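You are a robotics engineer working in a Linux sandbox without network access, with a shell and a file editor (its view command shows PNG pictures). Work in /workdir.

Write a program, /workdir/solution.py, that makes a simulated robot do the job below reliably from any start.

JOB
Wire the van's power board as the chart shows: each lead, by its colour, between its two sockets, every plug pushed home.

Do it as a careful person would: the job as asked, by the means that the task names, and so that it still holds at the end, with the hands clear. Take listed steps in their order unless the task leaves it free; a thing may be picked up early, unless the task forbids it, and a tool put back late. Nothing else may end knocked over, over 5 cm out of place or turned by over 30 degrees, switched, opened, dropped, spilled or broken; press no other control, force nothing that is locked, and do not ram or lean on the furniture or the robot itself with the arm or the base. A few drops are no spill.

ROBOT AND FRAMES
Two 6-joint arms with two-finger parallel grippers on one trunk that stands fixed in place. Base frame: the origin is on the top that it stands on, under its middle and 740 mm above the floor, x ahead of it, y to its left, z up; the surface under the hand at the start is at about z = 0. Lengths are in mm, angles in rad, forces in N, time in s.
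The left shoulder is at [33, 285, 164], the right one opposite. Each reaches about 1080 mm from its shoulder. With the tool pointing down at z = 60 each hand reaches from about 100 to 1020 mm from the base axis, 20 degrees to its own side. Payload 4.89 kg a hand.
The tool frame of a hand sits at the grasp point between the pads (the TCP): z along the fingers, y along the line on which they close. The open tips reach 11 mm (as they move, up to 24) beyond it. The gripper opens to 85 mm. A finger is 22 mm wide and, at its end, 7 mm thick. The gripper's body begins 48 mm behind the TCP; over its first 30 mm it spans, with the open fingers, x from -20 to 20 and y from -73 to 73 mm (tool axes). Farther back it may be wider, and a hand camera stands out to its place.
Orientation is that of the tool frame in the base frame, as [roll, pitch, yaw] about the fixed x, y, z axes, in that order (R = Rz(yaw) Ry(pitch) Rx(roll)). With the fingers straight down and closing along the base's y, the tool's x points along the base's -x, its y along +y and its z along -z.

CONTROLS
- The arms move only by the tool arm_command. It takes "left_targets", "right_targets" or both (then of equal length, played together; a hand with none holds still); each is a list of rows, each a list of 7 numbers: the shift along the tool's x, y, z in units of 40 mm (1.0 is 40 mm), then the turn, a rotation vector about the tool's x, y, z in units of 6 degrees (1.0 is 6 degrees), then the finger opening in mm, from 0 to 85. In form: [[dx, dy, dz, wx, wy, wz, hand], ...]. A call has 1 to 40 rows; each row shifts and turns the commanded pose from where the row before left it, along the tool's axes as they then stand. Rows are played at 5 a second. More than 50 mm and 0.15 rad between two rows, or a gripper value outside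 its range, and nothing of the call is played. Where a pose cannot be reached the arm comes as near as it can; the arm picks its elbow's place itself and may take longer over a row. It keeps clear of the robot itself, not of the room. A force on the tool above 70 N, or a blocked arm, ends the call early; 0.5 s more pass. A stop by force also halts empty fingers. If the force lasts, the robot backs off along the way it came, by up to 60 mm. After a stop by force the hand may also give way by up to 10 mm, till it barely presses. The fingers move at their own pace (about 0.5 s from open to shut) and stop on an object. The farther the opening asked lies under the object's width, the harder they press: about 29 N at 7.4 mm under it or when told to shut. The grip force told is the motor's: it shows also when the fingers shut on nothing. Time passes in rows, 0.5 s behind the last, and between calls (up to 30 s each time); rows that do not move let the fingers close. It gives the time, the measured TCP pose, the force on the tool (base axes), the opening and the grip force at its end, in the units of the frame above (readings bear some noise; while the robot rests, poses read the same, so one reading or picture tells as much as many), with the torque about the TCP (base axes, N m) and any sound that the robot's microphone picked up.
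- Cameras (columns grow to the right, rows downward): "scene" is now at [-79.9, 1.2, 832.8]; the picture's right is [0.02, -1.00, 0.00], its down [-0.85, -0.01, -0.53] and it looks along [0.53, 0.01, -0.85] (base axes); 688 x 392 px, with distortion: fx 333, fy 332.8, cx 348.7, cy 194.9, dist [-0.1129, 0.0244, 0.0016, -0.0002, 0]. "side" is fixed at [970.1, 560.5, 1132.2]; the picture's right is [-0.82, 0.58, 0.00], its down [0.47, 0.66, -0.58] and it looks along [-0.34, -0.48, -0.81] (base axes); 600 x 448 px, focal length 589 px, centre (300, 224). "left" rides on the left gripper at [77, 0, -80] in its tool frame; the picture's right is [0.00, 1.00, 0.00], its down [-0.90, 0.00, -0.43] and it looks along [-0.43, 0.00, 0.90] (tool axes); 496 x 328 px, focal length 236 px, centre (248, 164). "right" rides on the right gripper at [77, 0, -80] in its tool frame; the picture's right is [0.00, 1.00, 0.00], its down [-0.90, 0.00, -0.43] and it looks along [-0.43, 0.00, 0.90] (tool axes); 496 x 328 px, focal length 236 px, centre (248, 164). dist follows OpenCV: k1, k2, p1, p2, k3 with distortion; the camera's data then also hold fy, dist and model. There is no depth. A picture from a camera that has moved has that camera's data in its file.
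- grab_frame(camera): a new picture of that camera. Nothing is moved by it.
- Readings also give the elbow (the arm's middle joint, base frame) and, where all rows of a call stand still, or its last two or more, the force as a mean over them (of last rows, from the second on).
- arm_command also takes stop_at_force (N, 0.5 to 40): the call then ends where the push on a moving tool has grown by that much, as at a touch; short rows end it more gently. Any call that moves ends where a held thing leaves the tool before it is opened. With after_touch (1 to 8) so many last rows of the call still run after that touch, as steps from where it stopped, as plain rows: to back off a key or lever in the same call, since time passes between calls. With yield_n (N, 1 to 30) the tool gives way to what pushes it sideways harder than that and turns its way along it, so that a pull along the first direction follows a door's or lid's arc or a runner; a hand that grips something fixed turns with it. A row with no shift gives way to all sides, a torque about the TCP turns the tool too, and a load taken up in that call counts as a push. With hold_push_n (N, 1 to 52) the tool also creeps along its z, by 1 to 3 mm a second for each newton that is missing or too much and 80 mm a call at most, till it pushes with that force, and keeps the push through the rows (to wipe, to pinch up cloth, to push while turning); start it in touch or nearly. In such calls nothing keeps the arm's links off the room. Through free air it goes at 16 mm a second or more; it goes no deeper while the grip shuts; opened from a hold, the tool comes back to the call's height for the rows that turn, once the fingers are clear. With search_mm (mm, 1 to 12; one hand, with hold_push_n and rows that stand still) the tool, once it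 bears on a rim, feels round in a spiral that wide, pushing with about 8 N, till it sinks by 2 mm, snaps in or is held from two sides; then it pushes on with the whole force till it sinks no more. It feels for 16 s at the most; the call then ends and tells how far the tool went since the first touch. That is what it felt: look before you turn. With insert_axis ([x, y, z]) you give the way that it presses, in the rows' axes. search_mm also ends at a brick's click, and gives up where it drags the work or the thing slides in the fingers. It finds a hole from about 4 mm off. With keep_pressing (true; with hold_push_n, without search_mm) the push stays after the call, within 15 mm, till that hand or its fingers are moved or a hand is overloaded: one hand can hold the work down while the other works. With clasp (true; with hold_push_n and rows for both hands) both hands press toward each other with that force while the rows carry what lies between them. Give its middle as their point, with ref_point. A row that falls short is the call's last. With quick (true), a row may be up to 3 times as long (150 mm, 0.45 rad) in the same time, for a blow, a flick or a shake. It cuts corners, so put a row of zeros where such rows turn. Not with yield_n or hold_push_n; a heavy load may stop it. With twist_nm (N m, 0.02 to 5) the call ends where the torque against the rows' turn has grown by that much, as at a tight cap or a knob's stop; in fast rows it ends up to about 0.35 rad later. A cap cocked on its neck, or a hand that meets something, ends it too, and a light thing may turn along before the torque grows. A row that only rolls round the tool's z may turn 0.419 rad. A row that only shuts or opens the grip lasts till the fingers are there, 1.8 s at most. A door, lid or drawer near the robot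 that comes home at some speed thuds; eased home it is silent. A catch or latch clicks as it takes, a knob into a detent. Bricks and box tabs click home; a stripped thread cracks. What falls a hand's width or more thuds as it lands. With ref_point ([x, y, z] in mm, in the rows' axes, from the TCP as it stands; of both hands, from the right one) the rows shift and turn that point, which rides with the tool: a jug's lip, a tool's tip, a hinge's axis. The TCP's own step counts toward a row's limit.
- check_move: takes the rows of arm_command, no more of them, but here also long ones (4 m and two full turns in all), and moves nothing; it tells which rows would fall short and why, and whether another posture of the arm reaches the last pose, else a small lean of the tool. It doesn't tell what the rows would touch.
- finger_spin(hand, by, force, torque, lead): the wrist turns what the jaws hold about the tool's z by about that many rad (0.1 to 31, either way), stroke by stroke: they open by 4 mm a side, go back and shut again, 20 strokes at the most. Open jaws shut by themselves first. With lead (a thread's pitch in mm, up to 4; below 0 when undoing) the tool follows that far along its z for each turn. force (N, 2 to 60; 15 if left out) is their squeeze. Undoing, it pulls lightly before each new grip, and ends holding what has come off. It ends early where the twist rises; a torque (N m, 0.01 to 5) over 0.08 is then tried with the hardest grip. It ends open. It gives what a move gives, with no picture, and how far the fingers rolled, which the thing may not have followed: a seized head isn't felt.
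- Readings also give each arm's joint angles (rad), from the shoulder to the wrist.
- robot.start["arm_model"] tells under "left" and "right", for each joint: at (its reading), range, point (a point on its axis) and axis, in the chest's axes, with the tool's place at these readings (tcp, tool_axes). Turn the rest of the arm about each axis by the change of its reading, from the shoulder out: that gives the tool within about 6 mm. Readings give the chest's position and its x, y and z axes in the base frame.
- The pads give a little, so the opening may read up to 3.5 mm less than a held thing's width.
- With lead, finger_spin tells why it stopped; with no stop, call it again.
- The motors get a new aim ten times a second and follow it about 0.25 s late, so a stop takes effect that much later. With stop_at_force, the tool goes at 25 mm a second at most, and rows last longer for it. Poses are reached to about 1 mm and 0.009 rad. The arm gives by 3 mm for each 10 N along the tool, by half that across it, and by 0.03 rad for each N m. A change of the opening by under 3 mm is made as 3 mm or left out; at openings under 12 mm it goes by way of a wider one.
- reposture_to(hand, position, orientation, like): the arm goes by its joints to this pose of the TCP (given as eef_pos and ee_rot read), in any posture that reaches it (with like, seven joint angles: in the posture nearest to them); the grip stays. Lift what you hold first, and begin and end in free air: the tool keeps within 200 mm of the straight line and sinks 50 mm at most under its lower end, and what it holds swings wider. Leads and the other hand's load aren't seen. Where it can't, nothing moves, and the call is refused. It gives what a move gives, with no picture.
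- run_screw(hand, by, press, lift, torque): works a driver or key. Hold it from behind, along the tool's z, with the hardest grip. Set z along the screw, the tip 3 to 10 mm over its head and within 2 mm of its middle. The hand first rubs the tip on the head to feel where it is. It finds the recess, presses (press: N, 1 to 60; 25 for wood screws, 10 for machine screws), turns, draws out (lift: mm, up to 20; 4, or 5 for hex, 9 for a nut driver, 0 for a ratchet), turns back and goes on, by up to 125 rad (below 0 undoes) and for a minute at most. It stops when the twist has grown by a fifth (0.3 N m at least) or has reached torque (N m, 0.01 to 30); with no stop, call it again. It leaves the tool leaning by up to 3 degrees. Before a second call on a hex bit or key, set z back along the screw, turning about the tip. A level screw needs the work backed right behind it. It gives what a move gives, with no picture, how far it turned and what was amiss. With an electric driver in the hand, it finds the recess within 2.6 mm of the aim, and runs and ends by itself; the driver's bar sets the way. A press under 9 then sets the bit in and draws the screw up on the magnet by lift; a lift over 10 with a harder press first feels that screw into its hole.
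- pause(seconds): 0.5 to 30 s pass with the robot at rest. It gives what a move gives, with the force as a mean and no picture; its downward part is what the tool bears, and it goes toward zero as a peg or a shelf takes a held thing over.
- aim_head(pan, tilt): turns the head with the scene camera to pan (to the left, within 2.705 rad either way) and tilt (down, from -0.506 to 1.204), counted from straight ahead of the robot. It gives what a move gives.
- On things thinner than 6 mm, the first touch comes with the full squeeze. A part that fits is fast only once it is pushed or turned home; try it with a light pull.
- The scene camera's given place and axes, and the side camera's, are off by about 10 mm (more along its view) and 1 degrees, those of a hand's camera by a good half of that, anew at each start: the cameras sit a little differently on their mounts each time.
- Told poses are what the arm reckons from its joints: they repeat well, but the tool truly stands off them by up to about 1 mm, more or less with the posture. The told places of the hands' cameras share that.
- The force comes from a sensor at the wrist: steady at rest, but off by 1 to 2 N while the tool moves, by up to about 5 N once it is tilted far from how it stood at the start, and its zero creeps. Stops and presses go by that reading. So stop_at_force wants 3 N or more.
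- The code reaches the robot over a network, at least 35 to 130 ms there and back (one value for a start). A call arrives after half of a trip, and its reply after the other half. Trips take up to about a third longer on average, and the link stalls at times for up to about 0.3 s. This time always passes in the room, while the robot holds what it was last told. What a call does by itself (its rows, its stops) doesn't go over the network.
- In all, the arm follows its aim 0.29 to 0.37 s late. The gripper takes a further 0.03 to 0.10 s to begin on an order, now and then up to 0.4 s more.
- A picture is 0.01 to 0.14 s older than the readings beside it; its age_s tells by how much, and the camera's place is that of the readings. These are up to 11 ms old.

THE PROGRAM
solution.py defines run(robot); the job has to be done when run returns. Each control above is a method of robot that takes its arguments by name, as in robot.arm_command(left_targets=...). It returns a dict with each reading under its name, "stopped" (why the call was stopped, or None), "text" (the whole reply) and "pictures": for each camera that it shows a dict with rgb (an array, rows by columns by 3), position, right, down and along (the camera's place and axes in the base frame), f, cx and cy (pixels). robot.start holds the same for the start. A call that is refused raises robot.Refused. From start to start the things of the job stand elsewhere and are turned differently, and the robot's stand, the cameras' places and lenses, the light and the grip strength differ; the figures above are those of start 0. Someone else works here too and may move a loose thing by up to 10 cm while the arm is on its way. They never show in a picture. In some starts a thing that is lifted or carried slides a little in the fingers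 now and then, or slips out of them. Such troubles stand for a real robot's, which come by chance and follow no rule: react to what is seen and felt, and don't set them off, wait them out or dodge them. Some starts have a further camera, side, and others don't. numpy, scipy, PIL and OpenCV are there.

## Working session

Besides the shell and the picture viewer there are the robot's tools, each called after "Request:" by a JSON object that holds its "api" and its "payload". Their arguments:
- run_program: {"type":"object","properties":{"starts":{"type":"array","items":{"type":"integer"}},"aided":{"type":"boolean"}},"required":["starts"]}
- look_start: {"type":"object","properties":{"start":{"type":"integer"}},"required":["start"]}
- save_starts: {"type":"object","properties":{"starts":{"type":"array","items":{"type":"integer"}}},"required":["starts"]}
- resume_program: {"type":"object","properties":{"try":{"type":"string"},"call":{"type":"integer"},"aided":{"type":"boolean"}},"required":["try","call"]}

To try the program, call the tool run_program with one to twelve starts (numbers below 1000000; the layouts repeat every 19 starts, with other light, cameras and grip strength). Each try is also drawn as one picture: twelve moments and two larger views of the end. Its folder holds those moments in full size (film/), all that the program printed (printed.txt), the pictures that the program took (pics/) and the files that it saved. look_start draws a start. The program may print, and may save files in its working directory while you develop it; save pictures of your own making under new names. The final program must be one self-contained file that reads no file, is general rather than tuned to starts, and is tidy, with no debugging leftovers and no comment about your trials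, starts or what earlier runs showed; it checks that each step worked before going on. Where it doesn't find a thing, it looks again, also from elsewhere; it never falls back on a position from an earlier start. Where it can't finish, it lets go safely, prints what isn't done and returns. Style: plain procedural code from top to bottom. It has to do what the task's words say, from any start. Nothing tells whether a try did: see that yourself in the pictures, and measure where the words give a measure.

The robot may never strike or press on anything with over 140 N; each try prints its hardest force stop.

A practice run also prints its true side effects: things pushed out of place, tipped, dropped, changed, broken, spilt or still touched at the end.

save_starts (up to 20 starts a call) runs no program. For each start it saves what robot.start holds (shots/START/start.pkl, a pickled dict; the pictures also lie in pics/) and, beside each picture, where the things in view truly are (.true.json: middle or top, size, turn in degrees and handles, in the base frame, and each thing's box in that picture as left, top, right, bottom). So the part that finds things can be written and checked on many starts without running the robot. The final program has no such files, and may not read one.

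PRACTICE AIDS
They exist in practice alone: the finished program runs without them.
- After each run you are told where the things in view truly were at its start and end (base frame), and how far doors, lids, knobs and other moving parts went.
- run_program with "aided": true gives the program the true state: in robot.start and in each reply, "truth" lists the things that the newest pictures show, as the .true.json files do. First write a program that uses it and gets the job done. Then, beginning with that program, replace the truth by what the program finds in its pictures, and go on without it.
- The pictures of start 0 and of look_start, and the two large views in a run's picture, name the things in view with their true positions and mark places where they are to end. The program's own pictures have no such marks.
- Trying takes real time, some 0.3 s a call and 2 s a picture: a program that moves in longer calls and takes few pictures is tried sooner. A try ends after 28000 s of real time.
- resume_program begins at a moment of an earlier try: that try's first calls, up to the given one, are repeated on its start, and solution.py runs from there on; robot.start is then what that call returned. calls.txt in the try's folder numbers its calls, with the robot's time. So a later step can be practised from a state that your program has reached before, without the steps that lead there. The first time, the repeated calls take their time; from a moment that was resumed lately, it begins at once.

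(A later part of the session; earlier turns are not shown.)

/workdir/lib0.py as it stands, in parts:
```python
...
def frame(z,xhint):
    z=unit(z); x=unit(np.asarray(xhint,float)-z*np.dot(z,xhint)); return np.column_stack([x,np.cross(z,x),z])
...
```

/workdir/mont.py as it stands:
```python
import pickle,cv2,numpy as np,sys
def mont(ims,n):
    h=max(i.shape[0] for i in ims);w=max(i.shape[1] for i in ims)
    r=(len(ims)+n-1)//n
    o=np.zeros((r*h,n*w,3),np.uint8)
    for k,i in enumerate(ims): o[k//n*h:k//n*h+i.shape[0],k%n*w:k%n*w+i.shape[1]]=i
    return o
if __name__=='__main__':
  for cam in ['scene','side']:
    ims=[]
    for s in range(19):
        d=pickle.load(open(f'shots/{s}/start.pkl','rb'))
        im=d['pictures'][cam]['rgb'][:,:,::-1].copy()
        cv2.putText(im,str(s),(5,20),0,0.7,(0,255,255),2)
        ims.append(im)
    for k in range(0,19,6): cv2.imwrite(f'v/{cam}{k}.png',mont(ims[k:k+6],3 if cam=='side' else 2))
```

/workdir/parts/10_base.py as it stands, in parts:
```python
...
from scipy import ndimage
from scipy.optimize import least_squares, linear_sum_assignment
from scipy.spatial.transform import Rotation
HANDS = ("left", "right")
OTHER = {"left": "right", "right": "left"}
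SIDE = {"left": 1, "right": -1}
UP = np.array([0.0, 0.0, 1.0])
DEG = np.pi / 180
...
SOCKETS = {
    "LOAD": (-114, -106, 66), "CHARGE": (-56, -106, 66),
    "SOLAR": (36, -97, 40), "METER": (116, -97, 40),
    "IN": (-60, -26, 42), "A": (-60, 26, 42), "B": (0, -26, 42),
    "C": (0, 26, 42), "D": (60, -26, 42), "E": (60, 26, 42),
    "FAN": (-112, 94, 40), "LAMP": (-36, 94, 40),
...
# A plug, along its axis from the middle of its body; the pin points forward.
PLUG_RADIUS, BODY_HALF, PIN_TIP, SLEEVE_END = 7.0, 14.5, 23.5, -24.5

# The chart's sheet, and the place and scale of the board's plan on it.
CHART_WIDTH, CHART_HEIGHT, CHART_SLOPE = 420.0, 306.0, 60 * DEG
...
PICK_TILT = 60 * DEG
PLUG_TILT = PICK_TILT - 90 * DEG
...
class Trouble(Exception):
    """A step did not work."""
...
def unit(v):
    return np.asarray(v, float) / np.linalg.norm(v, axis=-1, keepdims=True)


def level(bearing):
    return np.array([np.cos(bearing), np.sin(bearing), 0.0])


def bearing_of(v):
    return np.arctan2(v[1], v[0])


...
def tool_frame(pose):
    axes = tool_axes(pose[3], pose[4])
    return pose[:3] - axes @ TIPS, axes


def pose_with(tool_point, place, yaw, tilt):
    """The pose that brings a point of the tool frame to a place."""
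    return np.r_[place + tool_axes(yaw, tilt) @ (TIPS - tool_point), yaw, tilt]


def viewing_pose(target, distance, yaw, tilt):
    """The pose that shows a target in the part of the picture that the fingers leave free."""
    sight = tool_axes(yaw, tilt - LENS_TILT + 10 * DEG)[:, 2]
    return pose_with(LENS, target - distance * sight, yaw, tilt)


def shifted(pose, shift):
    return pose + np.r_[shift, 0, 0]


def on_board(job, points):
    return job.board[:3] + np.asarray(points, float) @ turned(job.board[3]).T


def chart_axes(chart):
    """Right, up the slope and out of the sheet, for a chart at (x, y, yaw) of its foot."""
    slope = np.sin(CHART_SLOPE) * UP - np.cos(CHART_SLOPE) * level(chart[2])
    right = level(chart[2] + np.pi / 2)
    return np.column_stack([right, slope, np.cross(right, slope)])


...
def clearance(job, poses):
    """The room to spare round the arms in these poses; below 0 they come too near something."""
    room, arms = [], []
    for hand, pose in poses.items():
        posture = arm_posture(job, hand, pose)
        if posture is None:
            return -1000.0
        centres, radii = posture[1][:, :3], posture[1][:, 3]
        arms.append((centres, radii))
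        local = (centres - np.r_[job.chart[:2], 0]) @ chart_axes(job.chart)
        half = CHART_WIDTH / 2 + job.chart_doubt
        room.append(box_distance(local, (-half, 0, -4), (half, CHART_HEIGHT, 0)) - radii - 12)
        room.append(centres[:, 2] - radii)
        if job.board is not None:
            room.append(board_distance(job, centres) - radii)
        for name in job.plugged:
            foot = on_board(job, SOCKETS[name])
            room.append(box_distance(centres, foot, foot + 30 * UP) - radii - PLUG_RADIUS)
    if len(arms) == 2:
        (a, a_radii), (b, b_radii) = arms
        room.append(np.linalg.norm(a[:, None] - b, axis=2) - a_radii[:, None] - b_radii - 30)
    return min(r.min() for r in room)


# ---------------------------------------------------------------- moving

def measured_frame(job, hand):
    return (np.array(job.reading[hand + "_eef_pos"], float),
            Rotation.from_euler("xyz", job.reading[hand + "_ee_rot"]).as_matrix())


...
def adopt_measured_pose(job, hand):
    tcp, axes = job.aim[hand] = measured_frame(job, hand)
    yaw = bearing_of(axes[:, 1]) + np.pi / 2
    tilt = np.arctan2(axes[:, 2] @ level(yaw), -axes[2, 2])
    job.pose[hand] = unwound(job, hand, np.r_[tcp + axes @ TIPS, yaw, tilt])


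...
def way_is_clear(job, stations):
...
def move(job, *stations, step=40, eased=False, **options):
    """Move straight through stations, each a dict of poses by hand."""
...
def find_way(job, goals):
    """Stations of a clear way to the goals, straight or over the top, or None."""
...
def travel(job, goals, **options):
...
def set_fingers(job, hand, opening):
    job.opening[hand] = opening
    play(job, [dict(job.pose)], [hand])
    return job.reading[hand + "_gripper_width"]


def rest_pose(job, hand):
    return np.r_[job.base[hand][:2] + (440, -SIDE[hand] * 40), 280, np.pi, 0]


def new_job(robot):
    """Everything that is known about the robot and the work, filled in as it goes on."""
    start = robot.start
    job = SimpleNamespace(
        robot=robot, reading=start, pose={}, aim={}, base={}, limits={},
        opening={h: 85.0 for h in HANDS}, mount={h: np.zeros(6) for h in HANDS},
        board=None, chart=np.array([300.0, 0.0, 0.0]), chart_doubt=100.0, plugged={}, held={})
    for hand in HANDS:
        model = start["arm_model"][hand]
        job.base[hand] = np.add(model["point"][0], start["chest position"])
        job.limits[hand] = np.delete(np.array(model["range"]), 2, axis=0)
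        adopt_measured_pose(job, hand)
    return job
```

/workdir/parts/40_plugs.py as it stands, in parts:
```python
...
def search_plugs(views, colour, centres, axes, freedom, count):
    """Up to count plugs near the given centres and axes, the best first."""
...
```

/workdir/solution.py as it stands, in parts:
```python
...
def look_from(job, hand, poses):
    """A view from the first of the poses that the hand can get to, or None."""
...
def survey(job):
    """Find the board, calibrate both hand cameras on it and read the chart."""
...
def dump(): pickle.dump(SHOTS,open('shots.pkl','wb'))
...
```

```bash
cd /workdir && cat parts/40_plugs.py; cat load.py dbg.py show.py; sed -n '/^def run/,$p' solution.py
```

```text
# ---------------------------------------------------------------- finding plugs

def tint_map(rgb, colour):
    """How well each pixel, lit or in shade, agrees with a lead's colour: 0 to 1."""
    smooth = cv2.GaussianBlur(rgb.astype(np.float32), (0, 0), 0.6)
    hue, saturation, value = cv2.split(cv2.cvtColor(smooth, cv2.COLOR_RGB2HSV))
    if colour == "white":
        return np.clip((0.4 - saturation) / 0.15, 0, 1) * np.clip((value - 15) / 30, 0, 1)
    width, least = (10, 0.45) if colour in ("red", "orange", "yellow") else (25, 0.3)
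    off = np.abs((hue - HUES[colour] + 180) % 360 - 180)
    return (np.clip(3 - 2.5 * off / width, 0, 1) * np.clip((saturation - least) / 0.2, 0, 1)
            * np.clip((value - 8) / 16, 0, 1))


def plug_outline(view, centres, axes, grow):
    """Pixels round the outlines of plugs, grown by so many pixels."""
    flank = [(along, PLUG_RADIUS, 0) for along in np.linspace(-12, 12, 7)]
    sleeve = [(-20, 3.7, 0), (-23, 3.1, 0), (-28, 1.8, 0)]
    front = [(BODY_HALF, 6.2, angle) for angle in (0.7, 1.05, 1.4)]
    back = [(-BODY_HALF, 6.2, -angle) for angle in (0.45, 0.65)]
    along, radius, angle = np.array(flank + sleeve + front + back).T
    sight = centres - view.position
    grow = (grow * (sight @ view.axes[:, 2]) / view.f)[:, None]
    along = along + grow * np.sign(angle)
    radius = np.maximum(radius + grow * (angle == 0), 0)
    across = unit(np.cross(axes, sight))
    bulge = np.cross(across, axes) * -np.sign(np.sum(axes * sight, axis=1))[:, None]
    spine = (centres[:, None] + along[..., None] * axes[:, None]
             + (radius * np.sin(angle))[..., None] * bulge[:, None])
    half = (radius * np.cos(angle))[..., None] * across[:, None]
    return project(view, np.concatenate([spine + half, spine - half], axis=1))


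def plug_layers(views, colour):
    """For each view an image of two colour channels, brightness and the lead's tint."""
    layers = []
    for view in views:
        red, green, blue = cv2.split(np.log(cv2.GaussianBlur(view.rgb + np.float32(25), (0, 0), 0.6)))
        layers.append(np.dstack([red - green, green - blue, (red + green + blue) / 3,
                                 tint_map(view.rgb, colour)]))
    return layers


def plug_scores(views, layers, centres, axes, reach):
    """For each view and plug: how much of its outline is an edge with the right colour inside."""
    scores = []
    for view, layer in zip(views, layers):
        core, inner, outer = (sample(layer, plug_outline(view, centres, axes, grow))
                              for grow in (-reach - 1, -reach, reach))
        edge = np.linalg.norm((inner - outer)[..., :3], axis=2)
        uneven = np.linalg.norm(core[..., :2] - core[..., :2].mean(axis=1, keepdims=True), axis=2)
        right = core[..., 3] / (1 + uneven ** 2)
        scores.append(np.mean(right * edge / (edge + 0.2), axis=1))
    return np.array(scores)


def refine_plug(views, layers, centre, axis, freedom, spread=1.0):
    """Fit a plug's outline by a shrinking random search, within the span of the rows of freedom."""
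    random = np.random.default_rng(0)
    for size in spread * np.geomspace(2.5, 0.25, 12):
        noise = random.normal(size=(2, 200, len(freedom))) @ freedom
        centres, axes = centre + size * noise[0], unit(axis + 0.06 * size * noise[1])
        scores = plug_scores(views, layers, centres, axes, np.clip(size, 0.9, 2.0))
        best = np.argsort(scores.sum(axis=0))[-12:]
        centre, axis = centres[best].mean(axis=0), unit(axes[best].mean(axis=0))
    scores = plug_scores(views, layers, centre[None], axis[None], 1.3)[:, 0]
    return SimpleNamespace(centre=centre, axis=axis, scores=scores, score=scores.mean())


def search_plugs(views, colour, centres, axes, freedom, count):
    """Up to count plugs near the given centres and axes, the best first."""
    layers = plug_layers(views, colour)
    for view, layer in zip(views, layers):
        pixels = project(view, centres).T[::-1]
        centres = centres[ndimage.map_coordinates(cv2.blur(layer[..., 3], (5, 5)), pixels, order=1) > 0.5]
    if not len(centres):
        return []
    scores = np.hstack([
        [plug_scores(views, layers, part, np.tile(axis, (len(part), 1)), 2.0).sum(axis=0) for axis in axes]
        for part in np.array_split(centres, len(centres) // 2000 + 1)])
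    plugs = []
    while len(plugs) < count and scores.max() > 0:
        which, where = peak(scores)
        plugs.append(refine_plug(views, layers, centres[where], axes[which], freedom))
        scores[:, np.linalg.norm(centres - centres[where], axis=1) < 13] = 0
    return sorted(plugs, key=lambda plug: -plug.score)


def bright_spots(view):
    """Pixels of things as narrow as a plug that are paler than what lies round them."""
    grey = cv2.GaussianBlur(view.rgb.min(axis=2).astype(np.float32), (0, 0), 0.8)
    width = int(24 * view.f / view.position[2]) | 1
    round_about = cv2.morphologyEx(grey, cv2.MORPH_OPEN, np.ones((width, width)))
    return grey > 1.06 * round_about + 10


def lying_plugs(job, view, colour, middle, reach):
    """Plugs of a colour that lie flat on the table within reach of a place."""
    centres = level_grid(np.r_[middle[:2], PLUG_RADIUS], reach, reach, 2.5).reshape(-1, 3)
    centres = centres[board_distance(job, centres) > 5]
    if colour == "white":
        solid = ndimage.binary_erosion(bright_spots(view), iterations=2)
        centres = centres[ndimage.map_coordinates(solid, project(view, centres).T[::-1], order=0)]
    axes = [level(bearing) for bearing in np.arange(0, 360, 12) * DEG]
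    return search_plugs([view], colour, centres, axes, np.eye(3)[:2], 4)


def hanging_plug(views, colour, middle, reach):
    """The plug of a colour that hangs within reach of a place, or None."""
    layer = level_grid(middle, reach, reach, 3.0).reshape(-1, 3)
    centres = np.vstack([layer + height * UP for height in np.arange(-reach / 2, reach, 3.0)])
    plugs = search_plugs(views, colour, centres, [-UP], np.eye(3), 3)
    return plugs


import glob,pickle,time,json,sys
for f in sorted(glob.glob('/workdir/parts/*.py')): exec(open(f).read())
np.set_printoptions(suppress=True,precision=2,linewidth=200)
from mont import mont
def J(s): return new_job(SimpleNamespace(start=pickle.load(open(f'/workdir/shots/{s%19}/start.pkl','rb'))))
import pickle,time
SHOTS=[]
def shot(job,c,tag=''):
    r=job.robot.grab_frame(camera=c)
    SHOTS.append(dict(tag=tag,cam=c,pic=r['pictures'][c],truth=r.get('truth'),last={k:v for k,v in job.reading.items() if k not in('pictures','text')}))
    return r
def dump(): pickle.dump(SHOTS,open('shots.pkl','wb'))
import pickle,cv2,sys
from mont import mont
S=pickle.load(open(sys.argv[1]+'/shots.pkl','rb'))
idx=eval(sys.argv[2]) if len(sys.argv)>2 else range(len(S))
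ims=[]
for i in idx:
    s=S[i];im=cv2.resize(s['pic']['rgb'][:,:,::-1],(496,328),interpolation=cv2.INTER_AREA)
    cv2.putText(im,f"{i} {s['cam']} {s['tag']}",(4,14),0,.5,(0,255,255),1);ims.append(im)
cv2.imwrite('v/a.png',mont(ims,int(sys.argv[3]) if len(sys.argv)>3 else 4))
def run(robot):
    job=new_job(robot)
    try:
        survey(job)
        col={-50:'white',-100:'white',50:'orange',0:'yellow'}[int(round(job.board[1]/50)*50)]
        t=[t for t in robot.start['truth'] if t['name']==col+' plug'][0]
        h='left' if t['centre'][1]>0 else 'right';o=OTHER[h];sd=SIDE[h]
        yaw=((t['yaw']+90)%180-90)*DEG+np.pi+sd*np.pi/2
        c=np.array(t['centre'])
        p=pose_with(np.array([-11,0,24]),c-5.5*level(yaw)-6.3*UP,yaw,PICK_TILT)
        job.opening[h]=28
        travel(job,{o:rest_pose(job,o)})
        travel(job,{h:shifted(p,40*UP)});shot(job,h,'pre')
        move(job,{h:p},step=15);set_fingers(job,h,0);shot(job,h,'shut')
        up=shifted(p,380*UP)
        print(move(job,{h:up},step=30,eased=True))
        spot=on_board(job,(0,sd*260,170))
        yh=np.pi-sd*90*DEG
        top=np.r_[spot+60*level(yh)+270*UP,yh,PLUG_TILT]
        travel(job,{h:top},step=30,eased=True)
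        shot(job,h,'top')
        travel(job,{o:viewing_pose(spot,230,np.pi+sd*90*DEG,PLUG_TILT)})
        for i in range(7):
            r=shot(job,o,'far');print(r['time'] if 'time' in r else '',[(t['centre'],t.get('tilt')) for t in r['truth'] if t['name']==col+' plug'])
            robot.pause(seconds=0.5 if i!=3 else 4)
        shot(job,'side')
        c=np.array(min([t['centre'] for t in r['truth'] if t['name']==col+' plug'],key=lambda c:c[2]))
        for a in (50,90):
            travel(job,{o:viewing_pose(c,170,np.pi+sd*a*DEG,PLUG_TILT)});shot(job,o,'near')
    finally: dump()
```

View /workdir/start0/pics/000_side.png

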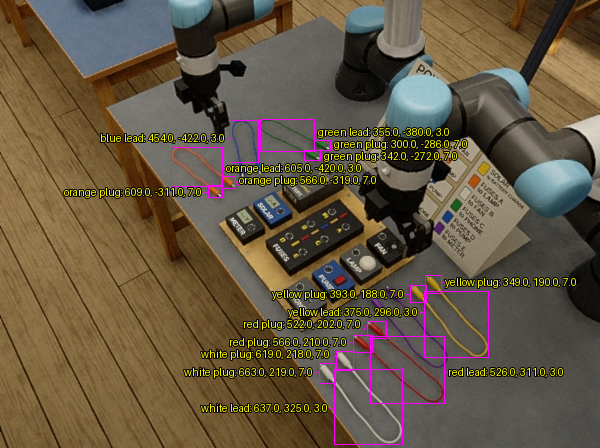

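View /workdir/start0/pics/000_scene.png

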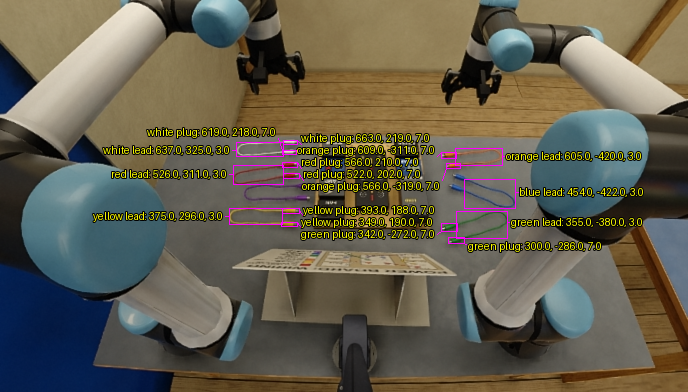

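```bash
cd /workdir && ls runs runs/004_start0 runs/004_start0/film; cat runs/004_start0/printed.txt | tail -40; cat shots/0/pics/*scene.true.json | head -80
```

```text
runs:
002_start1
003_start0
004_start0
005_start1
005_start13
005_start14
005_start16
005_start4
005_start5
005_start6
005_start7
005_start8
005_start9
006_start14
006_start5
006_start8

runs/004_start0:
calls.txt
film
film.png
pics
printed.txt
shots.pkl
solution.py

runs/004_start0/film:
00_0s.png
01_7s.png
02_13s.png
03_18s.png
04_33s.png
05_37s.png
06_37s.png
07_42s.png
08_50s.png
09_60s.png
10_63s.png
11_63s.png
right_elbow: [392.1, -439.1, 428.9]
left joints allow a turn about the tool's z of: [4.189, -1.745]
chest position: [-0.1, -0.2, 164.0]
chest axes: [[1.0, 0.0, 0.0], [0.0, 1.0, 0.0], [0.0, 0.0, 1.0]]
head pan, tilt: [0.016, 1.009]
left to [518.6 219.3 122.2] err [-0.1 -0.9 -0.4] 0.13 F [2.7, -0.4, -0.7] w 14.0 28.8 q [-0.335, 0.161, 0.0, 2.346, 2.26, 0.545, 1.285] None t 46.0 real 3.0 []
left to [439.4 -86.5 143.6] err [0.6 2.5 0.5] 1.51 F [-0.5, 0.1, -1.0] w 14.0 28.7 q [0.721, 0.688, 0.0, 1.112, 1.279, 1.595, 3.06] None t 50.5 real 7.5 []
left to [439.4 -86.5  87.6] err [ 0.7  2.9 56.5] 1.51 F [-0.3, 0.1, -1.3] w 14.0 28.9 q [0.719, 0.686, 0.0, 1.114, 1.281, 1.595, 3.06] None t 51.6 real 1.7 []
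left to [439.4 -86.5  73.6] err [ 1.5  1.2 11.7] 1.72 F [-0.8, 0.3, -0.9] w 14.0 29.1 q [0.719, 0.738, 0.0, 1.18, 1.391, 1.59, 3.056] None t 54.8 real 5.3 []
time: 59.6
left_eef_pos: [441.1, -86.8, 68.4]
left_ee_rot: [3.11, 0.623, -0.808]
left_ft_force: [-1.3, -0.1, 0.9]
left_mean force: [-0.98, -1.07, 12.03]
left_wrist_torque: [-0.01, -0.22, -0.01]
left_gripper_width: 14.0
left_gripper_force: 29.1
left_joint angles: [0.721, 0.822, 0.0, 1.087, 1.286, 1.59, 3.07]
left_elbow: [289.0, 208.9, 453.9]
left hand out of reach, approached as far as the arm can: row 5 (row 5: joint 6 at its end (1 is at the shoulder); short by 0.0 mm and 0.0 rad)
right_eef_pos: [612.3, -172.3, 142.2]
right_ee_rot: [3.129, -1.421, 2.363]
right_ft_force: [-0.7, 1.7, 0.0]
right_mean force: [-1.01, 1.99, -0.08]
right_wrist_torque: [-0.15, -0.04, 0.16]
right_gripper_width: 85.0
right_gripper_force: 0.1
right_joint angles: [-0.079, 0.897, 0.0, 1.075, 0.597, 0.869, 0.126]
right_elbow: [392.2, -438.9, 429.1]
left joints allow a turn about the tool's z of: [6.109, 0.0]
the left tool went since the first touch: [0.4, -1.4, -12.2]
chest position: [-0.1, -0.2, 164.0]
chest axes: [[1.0, 0.0, 0.0], [0.0, 1.0, 0.0], [0.0, 0.0, 1.0]]
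head pan, tilt: [0.016, 1.009]
heard: snap
stopped in row 5 (left hand): it sank and bears again, or is held from two sides; the commanded pose is now the measured one 8.381380081176758
sunk [  1.67337954  -0.27235961 -15.23090086]
left to [441.1 -86.8  68.4] err [0. 0. 0.] 0.0 F [-0.8, 0.0, -0.3] w 27.7 0.0 q [0.721, 0.822, 0.0, 1.089, 1.286, 1.59, 3.07] None t 60.9 real 1.2 []
left to [ 492.2 -134.8  165.8] err [1.2 0.7 2. ] 0.95 F [-1.1, -0.2, -0.8] w 27.7 0.0 q [0.721, 1.009, 0.0, 0.48, 0.871, 1.585, 3.056] None t 63.0 real 1.5 []
[{'name': 'red lead', 'centre': [434.0, 39.0, 80.0], 'corners': [[430.0, -75.0, 79.0], [430.0, -75.0, 79.0], [523.0, 131.0, 21.0], [523.0, 131.0, 21.0]], 'top_z': 114.0}, {'name': 'red plug', 'centre': [537.0, 145.0, 12.0], 'size': [14.0, 14.0, 48.0], 'yaw': -91.0, 'tilt': 66, 'foot_top_z': [-7.0, 30.0]}, {'name': 'red plug', 'centre': [429.0, -76.0, 57.0], 'size': [14.0, 14.0, 48.0], 'yaw': 134.0, 'tilt': 1, 'foot_top_z': [33.0, 81.0]}]
{"time_s": 0.0, "things": [{"name": "red lead", "centre": [526.0, 311.0, 3.0], "corners": [[499.0, 380.0, 2.0], [519.0, 224.0, 7.0], [562.0, 232.0, 7.0], [528.0, 384.0, 2.0]], "top_z": 7.0, "box": [233, 165, 283, 184]}, {"name": "red plug", "centre": [566.0, 210.0, 7.0], "size": [14.0, 14.0, 48.0], "yaw": 9.0, "tilt": 90, "foot_top_z": [0.0, 14.0], "box": [282, 162, 297, 167]}, {"name": "red plug", "centre": [522.0, 202.0, 7.0], "size": [14.0, 14.0, 48.0], "yaw": -169.0, "tilt": 90, "foot_top_z": [0.0, 14.0], "box": [283, 173, 299, 178]}, {"name": "yellow lead", "centre": [375.0, 296.0, 3.0], "corners": [[360.0, 365.0, 2.0], [350.0, 212.0, 7.0], [394.0, 211.0, 7.0], [392.0, 366.0, 2.0]], "top_z": 7.0, "box": [229, 208, 282, 224]}, {"name": "yellow plug", "centre": [393.0, 188.0, 7.0], "size": [14.0, 14.0, 48.0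], "yaw": 178.0, "tilt": 90, "foot_top_z": [0.0, 14.0], "box": [282, 208, 299, 213]}, {"name": "yellow plug", "centre": [349.0, 190.0, 7.0], "size": [14.0, 14.0, 48.0], "yaw": -3.0, "tilt": 90, "foot_top_z": [0.0, 14.0], "box": [281, 222, 297, 226]}, {"name": "orange lead", "centre": [605.0, -420.0, 3.0], "corners": [[569.0, -341.0, 7.0], [604.0, -491.0, 2.0], [637.0, -480.0, 2.0], [613.0, -333.0, 7.0]], "top_z": 7.0, "box": [455, 148, 502, 165]}, {"name": "orange plug", "centre": [609.0, -311.0, 7.0], "size": [14.0, 14.0, 48.0], "yaw": -170.0, "tilt": 90, "foot_top_z": [0.0, 14.0], "box": [441, 152, 456, 158]}, {"name": "orange plug", "centre": [566.0, -319.0, 7.0], "size": [14.0, 14.0, 48.0], "yaw": 9.0, "tilt": 90, "foot_top_z": [0.0, 14.0], "box": [446, 163, 460, 168]}, {"name": "white lead", "centre": [637.0, 325.0, 3.0], "corners": [[615.0, 389.0, 2.0], [618.0, 240.0, 7.0], [662.0, 241.0, 7.0], [652.0, 392.0, 2.0]], "top_z": 7.0, "box": [236, 142, 283, 156]}, {"name": "white plug", "centre": [663.0, 219.0, 7.0], "size": [14.0, 14.0, 48.0], "yaw": 1.0, "tilt": 90, "foot_top_z": [0.0, 14.0], "box": [283, 140, 297, 144]}, {"name": "white plug", "centre": [619.0, 218.0, 7.0], "size": [14.0, 14.0, 48.0], "yaw": -176.0, "tilt": 90, "foot_top_z": [0.0, 14.0], "box": [282, 150, 296, 154]}, {"name": "green lead", "centre": [355.0, -380.0, 3.0], "corners": [[307.0, -307.0, 7.0], [363.0, -451.0, 2.0], [393.0, -439.0, 2.0], [349.0, -293.0, 7.0]], "top_z": 7.0, "box": [456, 211, 507, 238]}, {"name": "green plug", "centre": [342.0, -272.0, 7.0], "size": [14.0, 14.0, 48.0], "yaw": 18.0, "tilt": 90, "foot_top_z": [0.0, 14.0], "box": [441, 223, 457, 231]}, {"name": "green plug", "centre": [300.0, -286.0, 7.0], "size": [14.0, 14.0, 48.0], "yaw": -160.0, "tilt": 90, "foot_top_z": [0.0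, 14.0], "box": [448, 237, 464, 243]}, {"name": "blue lead", "centre": [454.0, -422.0, 3.0], "corners": [[415.0, -479.0, 2.0], [442.0, -490.0, 2.0], [509.0, -354.0, 7.0], [468.0, -336.0, 7.0]], "top_z": 7.0, "box": [464, 179, 515, 208]}]}
```

```bash
cd /workdir && python - <<'E'
import re
p='parts/10_base.py';s=open(p).read()
s=s.replace("from scipy.optimize import least_squares, linear_sum_assignment","from scipy.optimize import least_squares")
s=s.replace("""PLUG_RADIUS, BODY_HALF, PIN_TIP, SLEEVE_END = 7.0, 14.5, 23.5, -24.5
""","""PLUG_RADIUS, BODY_HALF, PIN_TIP, SLEEVE_END = 7.0, 14.5, 23.5, -24.5
CABLE_LENGTH, CABLE_BEND, CABLE_SPAN = 354.0, 22.0, 290.0
""")
s=s.replace("""        room.append(np.linalg.norm(a[:, None] - b, axis=2) - a_radii[:, None] - b_radii - 30)
""","""        room.append(np.linalg.norm(a[:, None] - b, axis=2) - a_radii[:, None] - b_radii - 30)
    ends = [held_point(job, hand, poses[hand], -40) for hand in poses if hand in job.held]
    ends += [on_board(job, SOCKETS[name]) + 55 * UP for name in plugged_ends(job)]
    if job.held and len(ends) == 2:
        room.append(CABLE_SPAN - np.linalg.norm(ends[0] - ends[1]))
""")
s=s.replace('''def chart_axes(chart):''','''def grip_point(grip, along):
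    """A point on a held plug's axis, in the tool frame."""
    return grip.centre + along * np.array([np.cos(grip.angle), 0, np.sin(grip.angle)])


def held_point(job, hand, pose, along):
    tcp, axes = tool_frame(pose)
    return tcp + axes @ grip_point(job.held[hand], along)


def plugged_ends(job):
    return [name for name, colour in job.plugged.items() if colour == job.colour]


def chart_axes(chart):''')
s=s.replace("chart_doubt=100.0, plugged={}, held={})","chart_doubt=100.0,\n        wiring=None, overviews=[], colour=None, plugged={}, held={})")
open(p,'w').write(s)
p='parts/40_plugs.py';s=open(p).read()
s=s.replace("""    return search_plugs([view], colour, centres, axes, np.eye(3)[:2], 4)
""","""    plugs = search_plugs([view], colour, centres, axes, np.eye(3)[:2], 4)
    return [plug for plug in plugs if plug.score > max(0.55, plugs[0].score - 0.1)]
""")
s=s.replace("""np.eye(3), 3)
    return plugs
""","""np.eye(3), 3)
    return plugs[0] if plugs and plugs[0].score > 0.35 else None
""")
open(p,'w').write(s)
E
cat > parts/50_leads.py <<'E'
# ---------------------------------------------------------------- taking a lead by both plugs

def grasp(job, hand, pose, centre, angle):
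    """Go straight to a pose and shut the fingers on the plug that is there."""
    stopped = move(job, {hand: pose}, step=10, stop_at_force=10)
    if stopped:
        raise Trouble("the fingers met something")
    opening = job.opening[hand]
    if abs(set_fingers(job, hand, 0) - 2 * PLUG_RADIUS) > 1.5:
        set_fingers(job, hand, opening)
        raise Trouble("the fingers missed the plug")
    tcp, axes = measured_frame(job, hand)
    job.held[hand] = SimpleNamespace(centre=(centre - tcp) @ axes * (1, 0, 1), angle=angle)


def check_grips(job):
    lost = [hand for hand in job.held if job.reading[hand + "_gripper_width"] < 11]
    for hand in lost:
        del job.held[hand]
    if lost:
        raise Trouble("a plug slipped out of the fingers")


def look_down(job, hand, target, distance):
    """A view of a place on the table from above, or None."""
    job.opening[hand] = 85
    travel(job, {OTHER[hand]: rest_pose(job, OTHER[hand])})
    return look_from(job, hand, [
        viewing_pose(target, distance, np.pi + SIDE[hand] * turn * DEG, tilt * DEG)
        for tilt, turn in itertools.product((15, 30, 0), (90, 60, 120, 30, 0, -45))])


def survey_table(job, outs):
    places = [(hand, on_board(job, (x, SIDE[hand] * out, 0)))
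              for hand, out, x in itertools.product(HANDS, outs, (-80, 90))]
    views = [look_down(job, hand, place, 260) for hand, place in places]
    job.overviews = [view for view in views if view]


def find_lead(job):
    """The nearer hand and the plugs of the lead on the table, fresh from a close view."""
    for outs in ((), (280,), (220, 400)):
        if outs:
            survey_table(job, outs)
        seen = [plug for view in job.overviews
                for plug in lying_plugs(job, view, job.colour, view.position, 260)]
        for rough in sorted(seen, key=lambda plug: -plug.score)[:2 if outs else 1]:
            hand = "left" if rough.centre[1] > job.board[1] else "right"
            view = look_down(job, hand, rough.centre, 190)
            plugs = lying_plugs(job, view, job.colour, rough.centre, 130) if view else []
            if plugs:
                return hand, plugs
    raise Trouble("the lead was not found")


def picking_pose(plug, turn, tilt):
    return np.r_[plug.centre[:2], 0.7 + 11 * abs(np.sin(tilt)), bearing_of(plug.axis) + turn, tilt]


def pick_up(job):
    hand, plugs = find_lead(job)
    for turn, tilt, plug in itertools.product(np.array([0, 10, -10]) * DEG,
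                                              np.array([60, 30, 0, -20]) * DEG, plugs):
        pose = picking_pose(plug, turn, tilt)
        over = {hand: shifted(pose, 30 * UP)}
        if clearance(job, {hand: pose}) > 0 and find_way(job, over):
            break
    else:
        raise Trouble("the plugs are out of reach")
    travel(job, over)
    plugs = lying_plugs(job, look(job, hand), job.colour, plug.centre, 8)
    if not plugs or plugs[0].axis @ plug.axis < 0.97:
        raise Trouble("the plug is no longer where it was")
    pose = picking_pose(plugs[0], turn, tilt)
    set_fingers(job, hand, 26)
    move(job, {hand: shifted(pose, 20 * UP)})
    try:
        grasp(job, hand, pose, plugs[0].centre, tilt)
    finally:
        move(job, {hand: shifted(pose, 40 * UP)}, step=20)


def hang_poses(job, holder, spot, turn):
    """The holder's pose that lets the free plug hang at a spot, and the yaw to take it from."""
    grip, yaw = job.held[holder], np.pi - SIDE[holder] * turn
    rise = grip.angle - PLUG_TILT
    arch = rise + np.pi / 2
    ahead = -SLEEVE_END * np.cos(rise) + CABLE_BEND * (1 - np.cos(arch))
    drop = CABLE_LENGTH + CABLE_BEND * (np.sin(arch) - arch) - SLEEVE_END * (1 - np.sin(rise))
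    return pose_with(grip.centre, spot + ahead * level(yaw) + drop * UP, yaw, PLUG_TILT), yaw + np.pi


def facing_pose(place, yaw, back, above=0):
    return np.r_[place + back * level(yaw) + above * UP, yaw, PLUG_TILT]


def side_looks(spot, yaw):
    return [facing_pose(spot, yaw + swing * DEG, 70, 45) for swing in (-30, 30, 0)]


def plan_hang(job, holder):
    """A spot beside the board where both hands can work: (spot, holder's pose, taker's yaw)."""
    near = np.sign(job.pose[holder][1] - job.board[1])
    for height, side, out, turn, x in itertools.product(
            (160, 120), (near, -near), (250, 220), (90, 70, 110), (0, 50, -40)):
        spot = on_board(job, (x, side * out, height))
        top, yaw = hang_poses(job, holder, spot, turn * DEG)
        if all(clearance(job, {holder: top}) > 5 and clearance(job, {OTHER[holder]: pose}) > 5
               for pose in [facing_pose(spot, yaw, -20), *side_looks(spot, yaw)]):
            return spot, top, yaw
    raise Trouble("there is no room to hand the lead over")


def take_free_plug(job):
    """Lift the lead till its free plug hangs, and take that with the other hand."""
    (holder,), here = job.held, job.pose
    taker = OTHER[holder]
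    spot, top, yaw = plan_hang(job, holder)
    ways = [[{holder: np.r_[here[holder][:2], top[2], angles]}, {holder: top}]
            for angles in (here[holder][3:], (here[holder][3], 0), top[3:])]
    way = next((way for way in ways if way_is_clear(job, way)), None)
    if way:
        move(job, *way, step=35, eased=True)
    else:
        travel(job, {taker: rest_pose(job, taker)})
        travel(job, {holder: top}, step=35, eased=True)
    check_grips(job)
    job.opening[taker] = 85
    views = [view for view in (look_from(job, taker, [pose]) for pose in side_looks(spot, yaw)) if view]
    check_grips(job)
    plug = hanging_plug(views, job.colour, spot, 60) if len(views) > 1 else None
    if plug is None:
        raise Trouble("the hanging plug was not found")
    job.opening[taker] = 40
    travel(job, {taker: facing_pose(plug.centre, yaw, 25)})
    try:
        grasp(job, taker, facing_pose(plug.centre, yaw, 1.5), plug.centre, PICK_TILT)
    except Trouble:
        move(job, {taker: facing_pose(plug.centre, yaw, 70)})
        raise
    move(job, {holder: shifted(top, 40 * level(top[3]) - 110 * UP),
               taker: facing_pose(plug.centre, yaw, 90, 80)}, step=30)


def let_hang(job, hand):
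    """Let go of one plug so that it hangs from the other hand, to be taken anew."""
    holder = OTHER[hand]
    spot, top, yaw = plan_hang(job, holder)
    travel(job, {holder: facing_pose(spot, top[3], 100, 120), hand: facing_pose(spot, yaw, 100, 120)})
    check_grips(job)
    travel(job, {holder: top, hand: facing_pose(spot, yaw, 25, 25)})
    del job.held[hand]
    set_fingers(job, hand, 85)
    move(job, {hand: facing_pose(spot, yaw, 80, 45)})


E
cat > parts/60_insert.py <<'E'
# ---------------------------------------------------------------- plugging in

def plugging_pose(job, hand, name, yaw, height):
    """The pose that holds the plug upright with its pin's tip at a height over a socket."""
    grip = job.held[hand]
    return pose_with(grip_point(grip, PIN_TIP), on_board(job, SOCKETS[name]) + height * UP,
                     yaw, grip.angle - np.pi / 2)


def watching_poses(job, hand, over):
    """Poses from which the other hand sees the side of this hand's plug."""
    for swing, slant in itertools.product((115, -115, 135, -135, 95, -95), (25, -25)):
        yaw = over[3] + SIDE[hand] * swing * DEG
        yield np.r_[over[:3] + 120 * level(yaw + slant * DEG) + 30 * UP, yaw, PLUG_TILT]


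def go_over_socket(job, hand, name):
    """Bring the plug high over its socket with the other hand watching; give the hand's yaw."""
    for turn in (60, 40, 80, 100, 120, 140, 20, 160):
        yaw = np.pi - SIDE[hand] * turn * DEG
        home = plugging_pose(job, hand, name, yaw, -12)
        over = plugging_pose(job, hand, name, yaw, 170 - SOCKETS[name][2])
        if clearance(job, {hand: home}) < 3:
            continue
        for watch in watching_poses(job, hand, over):
            goals = {hand: over, OTHER[hand]: watch}
            if clearance(job, {**goals, hand: home}) > 3 and find_way(job, goals):
                travel(job, goals, step=30)
                return yaw
    raise Trouble("there is no room at " + name)


def measure_grip(job, hand):
    views = [look(job, h) for h in (hand, OTHER[hand])]


def pin_offset(job, hand, name):
    """Where the held plug's tip is, from the mouth of a socket."""
    tcp, axes = measured_frame(job, hand)
    return tcp + axes @ grip_point(job.held[hand], PIN_TIP) - on_board(job, SOCKETS[name])


def push_home(job, hand, name, yaw):
    move(job, {hand: plugging_pose(job, hand, name, yaw, 6)}, step=20, eased=True)
    move(job, {hand: shifted(job.pose[hand], 4 * UP - pin_offset(job, hand, name))})
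    check_grips(job)
    look(job, OTHER[hand])
    move(job, {hand: shifted(job.pose[hand], -16 * UP)}, step=1, stop_at_force=4)
    note(job, "touch", hand, name)
    if pin_offset(job, hand, name)[2] > -2:
        job.reading = job.robot.arm_command(
            **{hand + "_targets": [[0, 0, 0, 0, 0, 0, 0]] * 5}, hold_push_n=12, search_mm=4,
            insert_axis=(-UP @ job.aim[hand][1]).tolist())
        adopt_measured_pose(job, hand)
        note(job, "search", hand, name)
    snapped = "snap" in job.reading["text"]
    way = unit(job.aim[hand][1][:, 2] - UP)
    for _ in range(14):
        move(job, {hand: shifted(job.pose[hand], way)})
        note(job, "push", hand, name)
        snapped |= "snap" in job.reading["text"]
        if job.reading[hand + "_ft_force"][2] > (18 if snapped else 35):
            break
    return snapped


def plug_in(job, hand, name):
    yaw = go_over_socket(job, hand, name)
    check_grips(job)
    measure_grip(job, hand)
    over = job.pose[hand]
    if not push_home(job, hand, name, yaw):
        move(job, {hand: over}, step=15)
        raise Trouble("the plug did not go home in " + name)
    move(job, {hand: shifted(job.pose[hand], 0.8 * (measured_frame(job, hand)[0] - job.aim[hand][0]))})
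    job.plugged[name] = job.colour
    del job.held[hand]
    set_fingers(job, hand, 26)
    move(job, {hand: shifted(job.pose[hand], 30 * UP + 25 * level(yaw))},
         {hand: shifted(over, 60 * level(yaw))}, step=25)


E
cat > parts/70_run.py <<'E'
# ---------------------------------------------------------------- the job

def next_step(job):
    """Do the one thing that brings the lead in hand nearer to being wired."""
    free = [name for name in job.wiring[job.colour] if name not in job.plugged]
    free.sort(key=lambda name: -on_board(job, SOCKETS[name])[1])
    askew = [hand for hand, grip in job.held.items() if abs(grip.angle - PICK_TILT) > 12 * DEG]
    if len(free) == 1 and job.held:
        plug_in(job, *job.held, free[0])
    elif len(free) == 1:
        raise KeyError("unplug")
    elif not job.held:
        pick_up(job)
    elif len(job.held) == 1:
        take_free_plug(job)
    elif askew:
        let_hang(job, askew[0])
    else:
        plug_in(job, *min(zip(HANDS, free), key=lambda pair: abs(SOCKETS[pair[1]][1])))
    check_grips(job)


def wire_lead(job, colour):
    job.colour, setbacks = colour, 0
    while len(plugged_ends(job)) < 2:
        try:
            next_step(job)
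        except Trouble as trouble:
            print(f"{colour} lead: {trouble}")
            setbacks += 1
            if setbacks > 3:
                raise


def run(robot):
    job = new_job(robot)
    survey(job)
    for colour in ("orange", "white", "red", "purple", "blue", "green", "yellow"):
        wire_lead(job, colour)
        look_down(job, "left", on_board(job, (0, 0, 40)), 280)
    travel(job, {hand: rest_pose(job, hand) for hand in HANDS})
E
cat > dev.py <<'E'


# ================= DEV =================
import pickle, time, traceback, builtins
np.set_printoptions(suppress=True, precision=1, linewidth=200)
SHOTS = []; LOG = open('log.txt', 'w'); T0 = time.time(); NC = [0]; JOB = [None]
def log(*a):
    j = JOB[0]
    builtins.print(f"[c{NC[0]} t{j.reading['time'] if j else 0:.0f}]", *a, file=LOG, flush=True)
def print(*a):
    log('!!', *a); builtins.print(*a)
def state(job): return pickle.loads(pickle.dumps({k: v for k, v in vars(job).items() if k not in ('robot', 'reading', 'overviews')}))
STATES = {}
class Spy:
    def __init__(s, r): s.r = r; s.start = r.start; s.Refused = r.Refused
    def __getattr__(s, n):
        def f(**k):
            job = JOB[0]
            if job: STATES[NC[0]] = state(job)
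            r = getattr(s.r, n)(**k); NC[0] += 1
            if n == 'grab_frame':
                c = k['camera']
                SHOTS.append(dict(tag=f'{job.colour} ' + '>'.join(STACK[-1:]), cam=c, pic=r['pictures'][c], truth=r.get('truth'), call=NC[0], job=state(job),
                                  last={k: v for k, v in job.reading.items() if k not in ('pictures', 'text', 'truth')}))
                for h, g in job.held.items():
                    tcp, ax = measured_frame(job, h)
                    for t in r.get('truth') or []:
                        if t['name'] == job.colour + ' plug' and np.linalg.norm(t['centre'] - tcp) < 50:
                            e = (t['centre'] - tcp) @ ax - g.centre
                            if np.linalg.norm(e) > 2.5 or STACK[-1] == 'push_home': log('   true-believed grip', h, e, 'tilt', t.get('tilt'), 'shot', len(SHOTS) - 1)
            else:
                for l in r['text'].splitlines():
                    if l.startswith('heard') or 'out of reach' in l: log('  ', l[:150])
                if r['stopped'] and 'stop_at_force' not in k: log('   STOP', r['stopped'][:150])
            return r
        return f
STACK = []
def spy(name):
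    g = globals()[name]
    def f(job, *a, **k):
        STACK.append(name)
        if name not in ('push_home', 'find_lead'): log(name, job.colour, *[x for x in a if isinstance(x, str)], 'shot', len(SHOTS))
        try: return g(job, *a, **k)
        finally:
            STACK.pop()
            if name == 'grasp': log('   width', job.reading[a[0] + '_gripper_width'], job.reading[a[0] + '_gripper_force'], 'at', a[1][:3], a[1][3:] / DEG)
    globals()[name] = f
for n_ in 'survey pick_up take_free_plug let_hang plug_in grasp measure_grip push_home find_lead survey_table unplug lay_down sweep_socket check_board'.split():
    if n_ in globals(): spy(n_)
def note(job, what, hand, name):
    log('  ', what, pin_offset(job, hand, name), 'F', np.array(job.reading[hand + '_ft_force']), 'w', job.reading[hand + '_gripper_width'])
_new_job, _run = new_job, run
def new_job(robot):
    JOB[0] = _new_job(robot); return JOB[0]
def run(robot):
    try: _run(Spy(robot))
    except Exception: log(traceback.format_exc()); builtins.print(traceback.format_exc()[-200:])
    finally:
        log('END real', int(time.time() - T0))
        pickle.dump(SHOTS, open('shots.pkl', 'wb')); pickle.dump(STATES, open('states.pkl', 'wb'))
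E
cat > build.sh <<'E'
#!/bin/sh
cd /workdir
if [ "$1" = final ]; then cat parts/*.py > solution.py; else cat parts/*.py dev.py $1 > solution.py; fi
python -m py_compile solution.py
E
chmod +x build.sh; ./build.sh
cat > fake.py <<'E'
# kinematic dry run of the planning with perfect perception
from load import *
import traceback
class Fake:
    def __init__(s,start):
        s.start=start; s.r=dict(start); s.t=0; s.n=0
        s.f={h:(np.array(start[h+'_eef_pos']),Rotation.from_euler('xyz',start[h+'_ee_rot']).as_matrix()) for h in HANDS}
    def arm_command(s,**k):
        for h in HANDS:
            for row in k.get(h+'_targets',[]):
                p,R=s.f[h]; row=np.array(row)
                assert np.linalg.norm(row[:3])*40<=50 and np.linalg.norm(row[3:6])*6*DEG<=.15,row
                s.f[h]=(p+R@row[:3]*40,R@Rotation.from_rotvec(row[3:6]*6*DEG).as_matrix())
                s.r[h+'_gripper_width']=max(14,row[6])
            s.r[h+'_eef_pos']=s.f[h][0]; s.r[h+'_ee_rot']=Rotation.from_matrix(s.f[h][1]).as_euler('xyz')
        s.t+=.6+.2*max(len(k.get(h+'_targets',[])) for h in HANDS); s.n+=1
        s.r.update(stopped=None,text='heard: snap',time=s.t); return dict(s.r)
def look(job,h): return SimpleNamespace(position=job.pose[h][:3])
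def note(*a): pass
def measure_grip(*a): pass
def lying_plugs(job,view,colour,middle,reach):
    return [p for p in PL.get(colour,[]) if np.abs(p.centre-middle)[:2].max()<reach]
def hanging_plug(views,colour,middle,reach):
    assert len(views)==3,len(views)
    return SimpleNamespace(centre=middle+np.random.uniform(-12,12,3),axis=-UP)
def push_home(job,hand,name,yaw):
    move(job,{hand:plugging_pose(job,hand,name,yaw,-8.5)}); return True
E
python - <<'E'
from load import *
import os
for s in range(19):
    T={}
    for f in glob.glob(f'shots/{s}/pics/*.true.json'):
        for t in json.load(open(f))['things']: T[(t['name'],tuple(t.get('centre',t.get('top',()))))]=t
    print(s,sorted(set(k[0] for k in T if 'lead' not in k[0])))
print(pickle.load(open('runs/005_start1/cal.pkl','rb')))
E
```

```text
0 ['green plug', 'orange plug', 'red plug', 'white plug', 'yellow plug']
1 ['green plug', 'orange plug', 'red plug', 'white plug', 'yellow plug']
2 ['green plug', 'orange plug', 'red plug', 'white plug', 'yellow plug']
3 ['green plug', 'orange plug', 'red plug', 'white plug', 'yellow plug']
4 ['green plug', 'orange plug', 'red plug', 'white plug', 'yellow plug']
5 ['green plug', 'orange plug', 'red plug', 'white plug', 'yellow plug']
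6 ['green plug', 'orange plug', 'red plug', 'white plug', 'yellow plug']
7 ['green plug', 'orange plug', 'red plug', 'white plug', 'yellow plug']
8 ['green plug', 'orange plug', 'red plug', 'white plug', 'yellow plug']
9 ['green plug', 'orange plug', 'red plug', 'white plug', 'yellow plug']
10 ['green plug', 'orange plug', 'red plug', 'white plug', 'yellow plug']
11 ['green plug', 'orange plug', 'red plug', 'white plug', 'yellow plug']
12 ['green plug', 'orange plug', 'red plug', 'white plug', 'yellow plug']
13 ['green plug', 'orange plug', 'red plug', 'white plug', 'yellow plug']
14 ['green plug', 'orange plug', 'red plug', 'white plug', 'yellow plug']
15 ['green plug', 'orange plug', 'red plug', 'white plug', 'yellow plug']
16 ['green plug', 'orange plug', 'red plug', 'white plug', 'yellow plug']
17 ['green plug', 'orange plug', 'red plug', 'white plug', 'yellow plug']
18 ['green plug', 'orange plug', 'red plug', 'white plug', 'yellow plug']
(array([488.56, -49.82,   0.42,  -0.  ]), {'left': array([  0.68, -10.02, -13.17,   0.  ,  -0.  ,  -0.01]), 'right': array([ -7.68,   0.42, -10.16,   0.01,   0.  ,  -0.01])})
```

```bash
cd /workdir && cat >> fake.py <<'E'
def setup(s):
    global PL
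    T={}
    for t in json.load(open(glob.glob(f'shots/{s}/pics/*scene.true.json')[0]))['things']:
        if 'plug' in t['name']: T.setdefault(t['name'].split()[0],[]).append(t)
    y0=round((np.mean([t['centre'][1] for c in('red','yellow','white') for t in T.get(c,[])])+np.mean([t['centre'][1] for c in('green','orange') for t in T.get(c,[])]))/100)*50
    PL={}
    for c,ts in T.items():
        for t in ts:
            a=level((t['yaw']+90)*DEG); a*=-np.sign(a[1]*(t['centre'][1]-y0))
            PL.setdefault(c,[]).append(SimpleNamespace(centre=np.array(t['centre']),axis=a,score=.7))
    for c,x,sd in(('purple',450,1),('blue',470,-1)):
        PL[c]=[SimpleNamespace(centre=np.array([x+d,y0+sd*250,7.]),axis=level(-sd*np.pi/2),score=.7) for d in(-22,22)]
    job=new_job(Fake(pickle.load(open(f'shots/{s}/start.pkl','rb'))))
    job.board=np.array([489,y0,0,0.]); job.chart=np.array([300,.8*y0-15,0]); job.chart_doubt=0
    job.wiring=dict(red=['LOAD','IN'],yellow=['SOLAR','CHARGE'],orange=['A','LAMP'],white=['B','FAN'],green=['C','PHONE'],blue=['D','PUMP'],purple=['E','METER'])
    return job
if __name__=='__main__':
  for s in map(int,sys.argv[1:]):
    job=setup(s); t0=time.time(); out=[]
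    travel(job,{h:rest_pose(job,h) for h in HANDS})
    for c in ("orange", "white", "red", "purple", "blue", "green", "yellow"):
        job.colour=c;o=c[:2]+':'
        try:
            n=0
            while len(plugged_ends(job))<2:
                next_step(job);n+=1
                if n==1:o+='%d'%round(list(job.held.values())[0].angle/DEG)
        except Trouble as e:
            o+=' !!'+str(e)+'@'+'>'.join(f'{f.name}:{f.lineno}' for f in traceback.extract_tb(e.__traceback__)[2:-1]); job.held={}
            for n in job.wiring[c]: job.plugged[n]=c
        out.append(o)
    print(s,job.board[1],' '.join(out),'sim',int(job.robot.t),job.robot.n,'cpu',int(time.time()-t0),flush=True)
E
(python fake.py 0 1 2 3 4 & python fake.py 5 6 7 8 9; wait) 2>&1 | cut -c1-600
```

```text
Traceback (most recent call last):
Traceback (most recent call last):
  File "/workdir/fake.py", line 54, in <module>
    next_step(job);n+=1
    ~~~~~~~~~^^^^^
  File "<string>", line 13, in next_step
  File "<string>", line 61, in pick_up
  File "<string>", line 44, in find_lead
  File "<string>", line 36, in survey_table
  File "<string>", line 28, in look_down
  File "/workdir/fake.py", line 54, in <module>
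    next_step(job);n+=1
    ~~~~~~~~~^^^^^
  File "<string>", line 22, in look_from
  File "<string>", line 14, in look
  File "<string>", line 13, in next_step
AttributeError: 'Fake' object has no attribute 'grab_frame'
  File "<string>", line 61, in pick_up
  File "<string>", line 44, in find_lead
  File "<string>", line 36, in survey_table
  File "<string>", line 28, in look_down
  File "<string>", line 22, in look_from
  File "<string>", line 14, in look
AttributeError: 'Fake' object has no attribute 'grab_frame'
```

```bash
cd /workdir && sed -i 's/^from load import \*/exec(open("load.py").read())/' fake.py && export OMP_NUM_THREADS=1 && (python fake.py 0 1 2 3 4 & python fake.py 5 6 7 8 9; wait) 2>&1 | cut -c1-600
```

```text
5 50.0 or:60 wh:60 re:60 pu:60 bl:60 gr:60 ye:60 sim 390 198 cpu 3
0 -50.0 or:-20 !!no clear way for the arms@let_hang:151 wh:60 re:60 pu:60 bl:0 gr:0 ye:60 sim 408 214 cpu 3
6 50.0 or:60 wh:60 re:60 pu:60 bl:60 gr:30 ye:60 sim 404 210 cpu 3
1 -50.0 or: !!the lead was not found@pick_up:61 wh:60 re:60 pu:60 bl:0 gr:0 ye:60 sim 399 214 cpu 3
7 -50.0 or: !!the lead was not found@pick_up:61 wh:60 re:60 pu:60 bl:0 gr:0 ye:60 sim 399 214 cpu 3
2 -50.0 or: !!the lead was not found@pick_up:61 wh:60 re:60 pu:60 bl:0 gr:0 ye:60 sim 401 214 cpu 3
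8 -100.0 or: !!the lead was not found@pick_up:61 wh:60 re:60 pu:60 !!there is no room at METER@plug_in:68 bl:-20 !!no clear way for the arms@let_hang:151 gr:0 ye:60 sim 356 186 cpu 3
3 50.0 or:60 wh:60 re:60 pu:60 bl:60 gr:60 ye:0 sim 406 210 cpu 3
9 50.0 or:60 wh:60 re:60 pu:60 bl:60 gr:60 ye:0 sim 405 210 cpu 3
4 50.0 or:60 wh:60 re:60 pu:60 bl:60 gr:60 ye:0 sim 403 210 cpu 3
```

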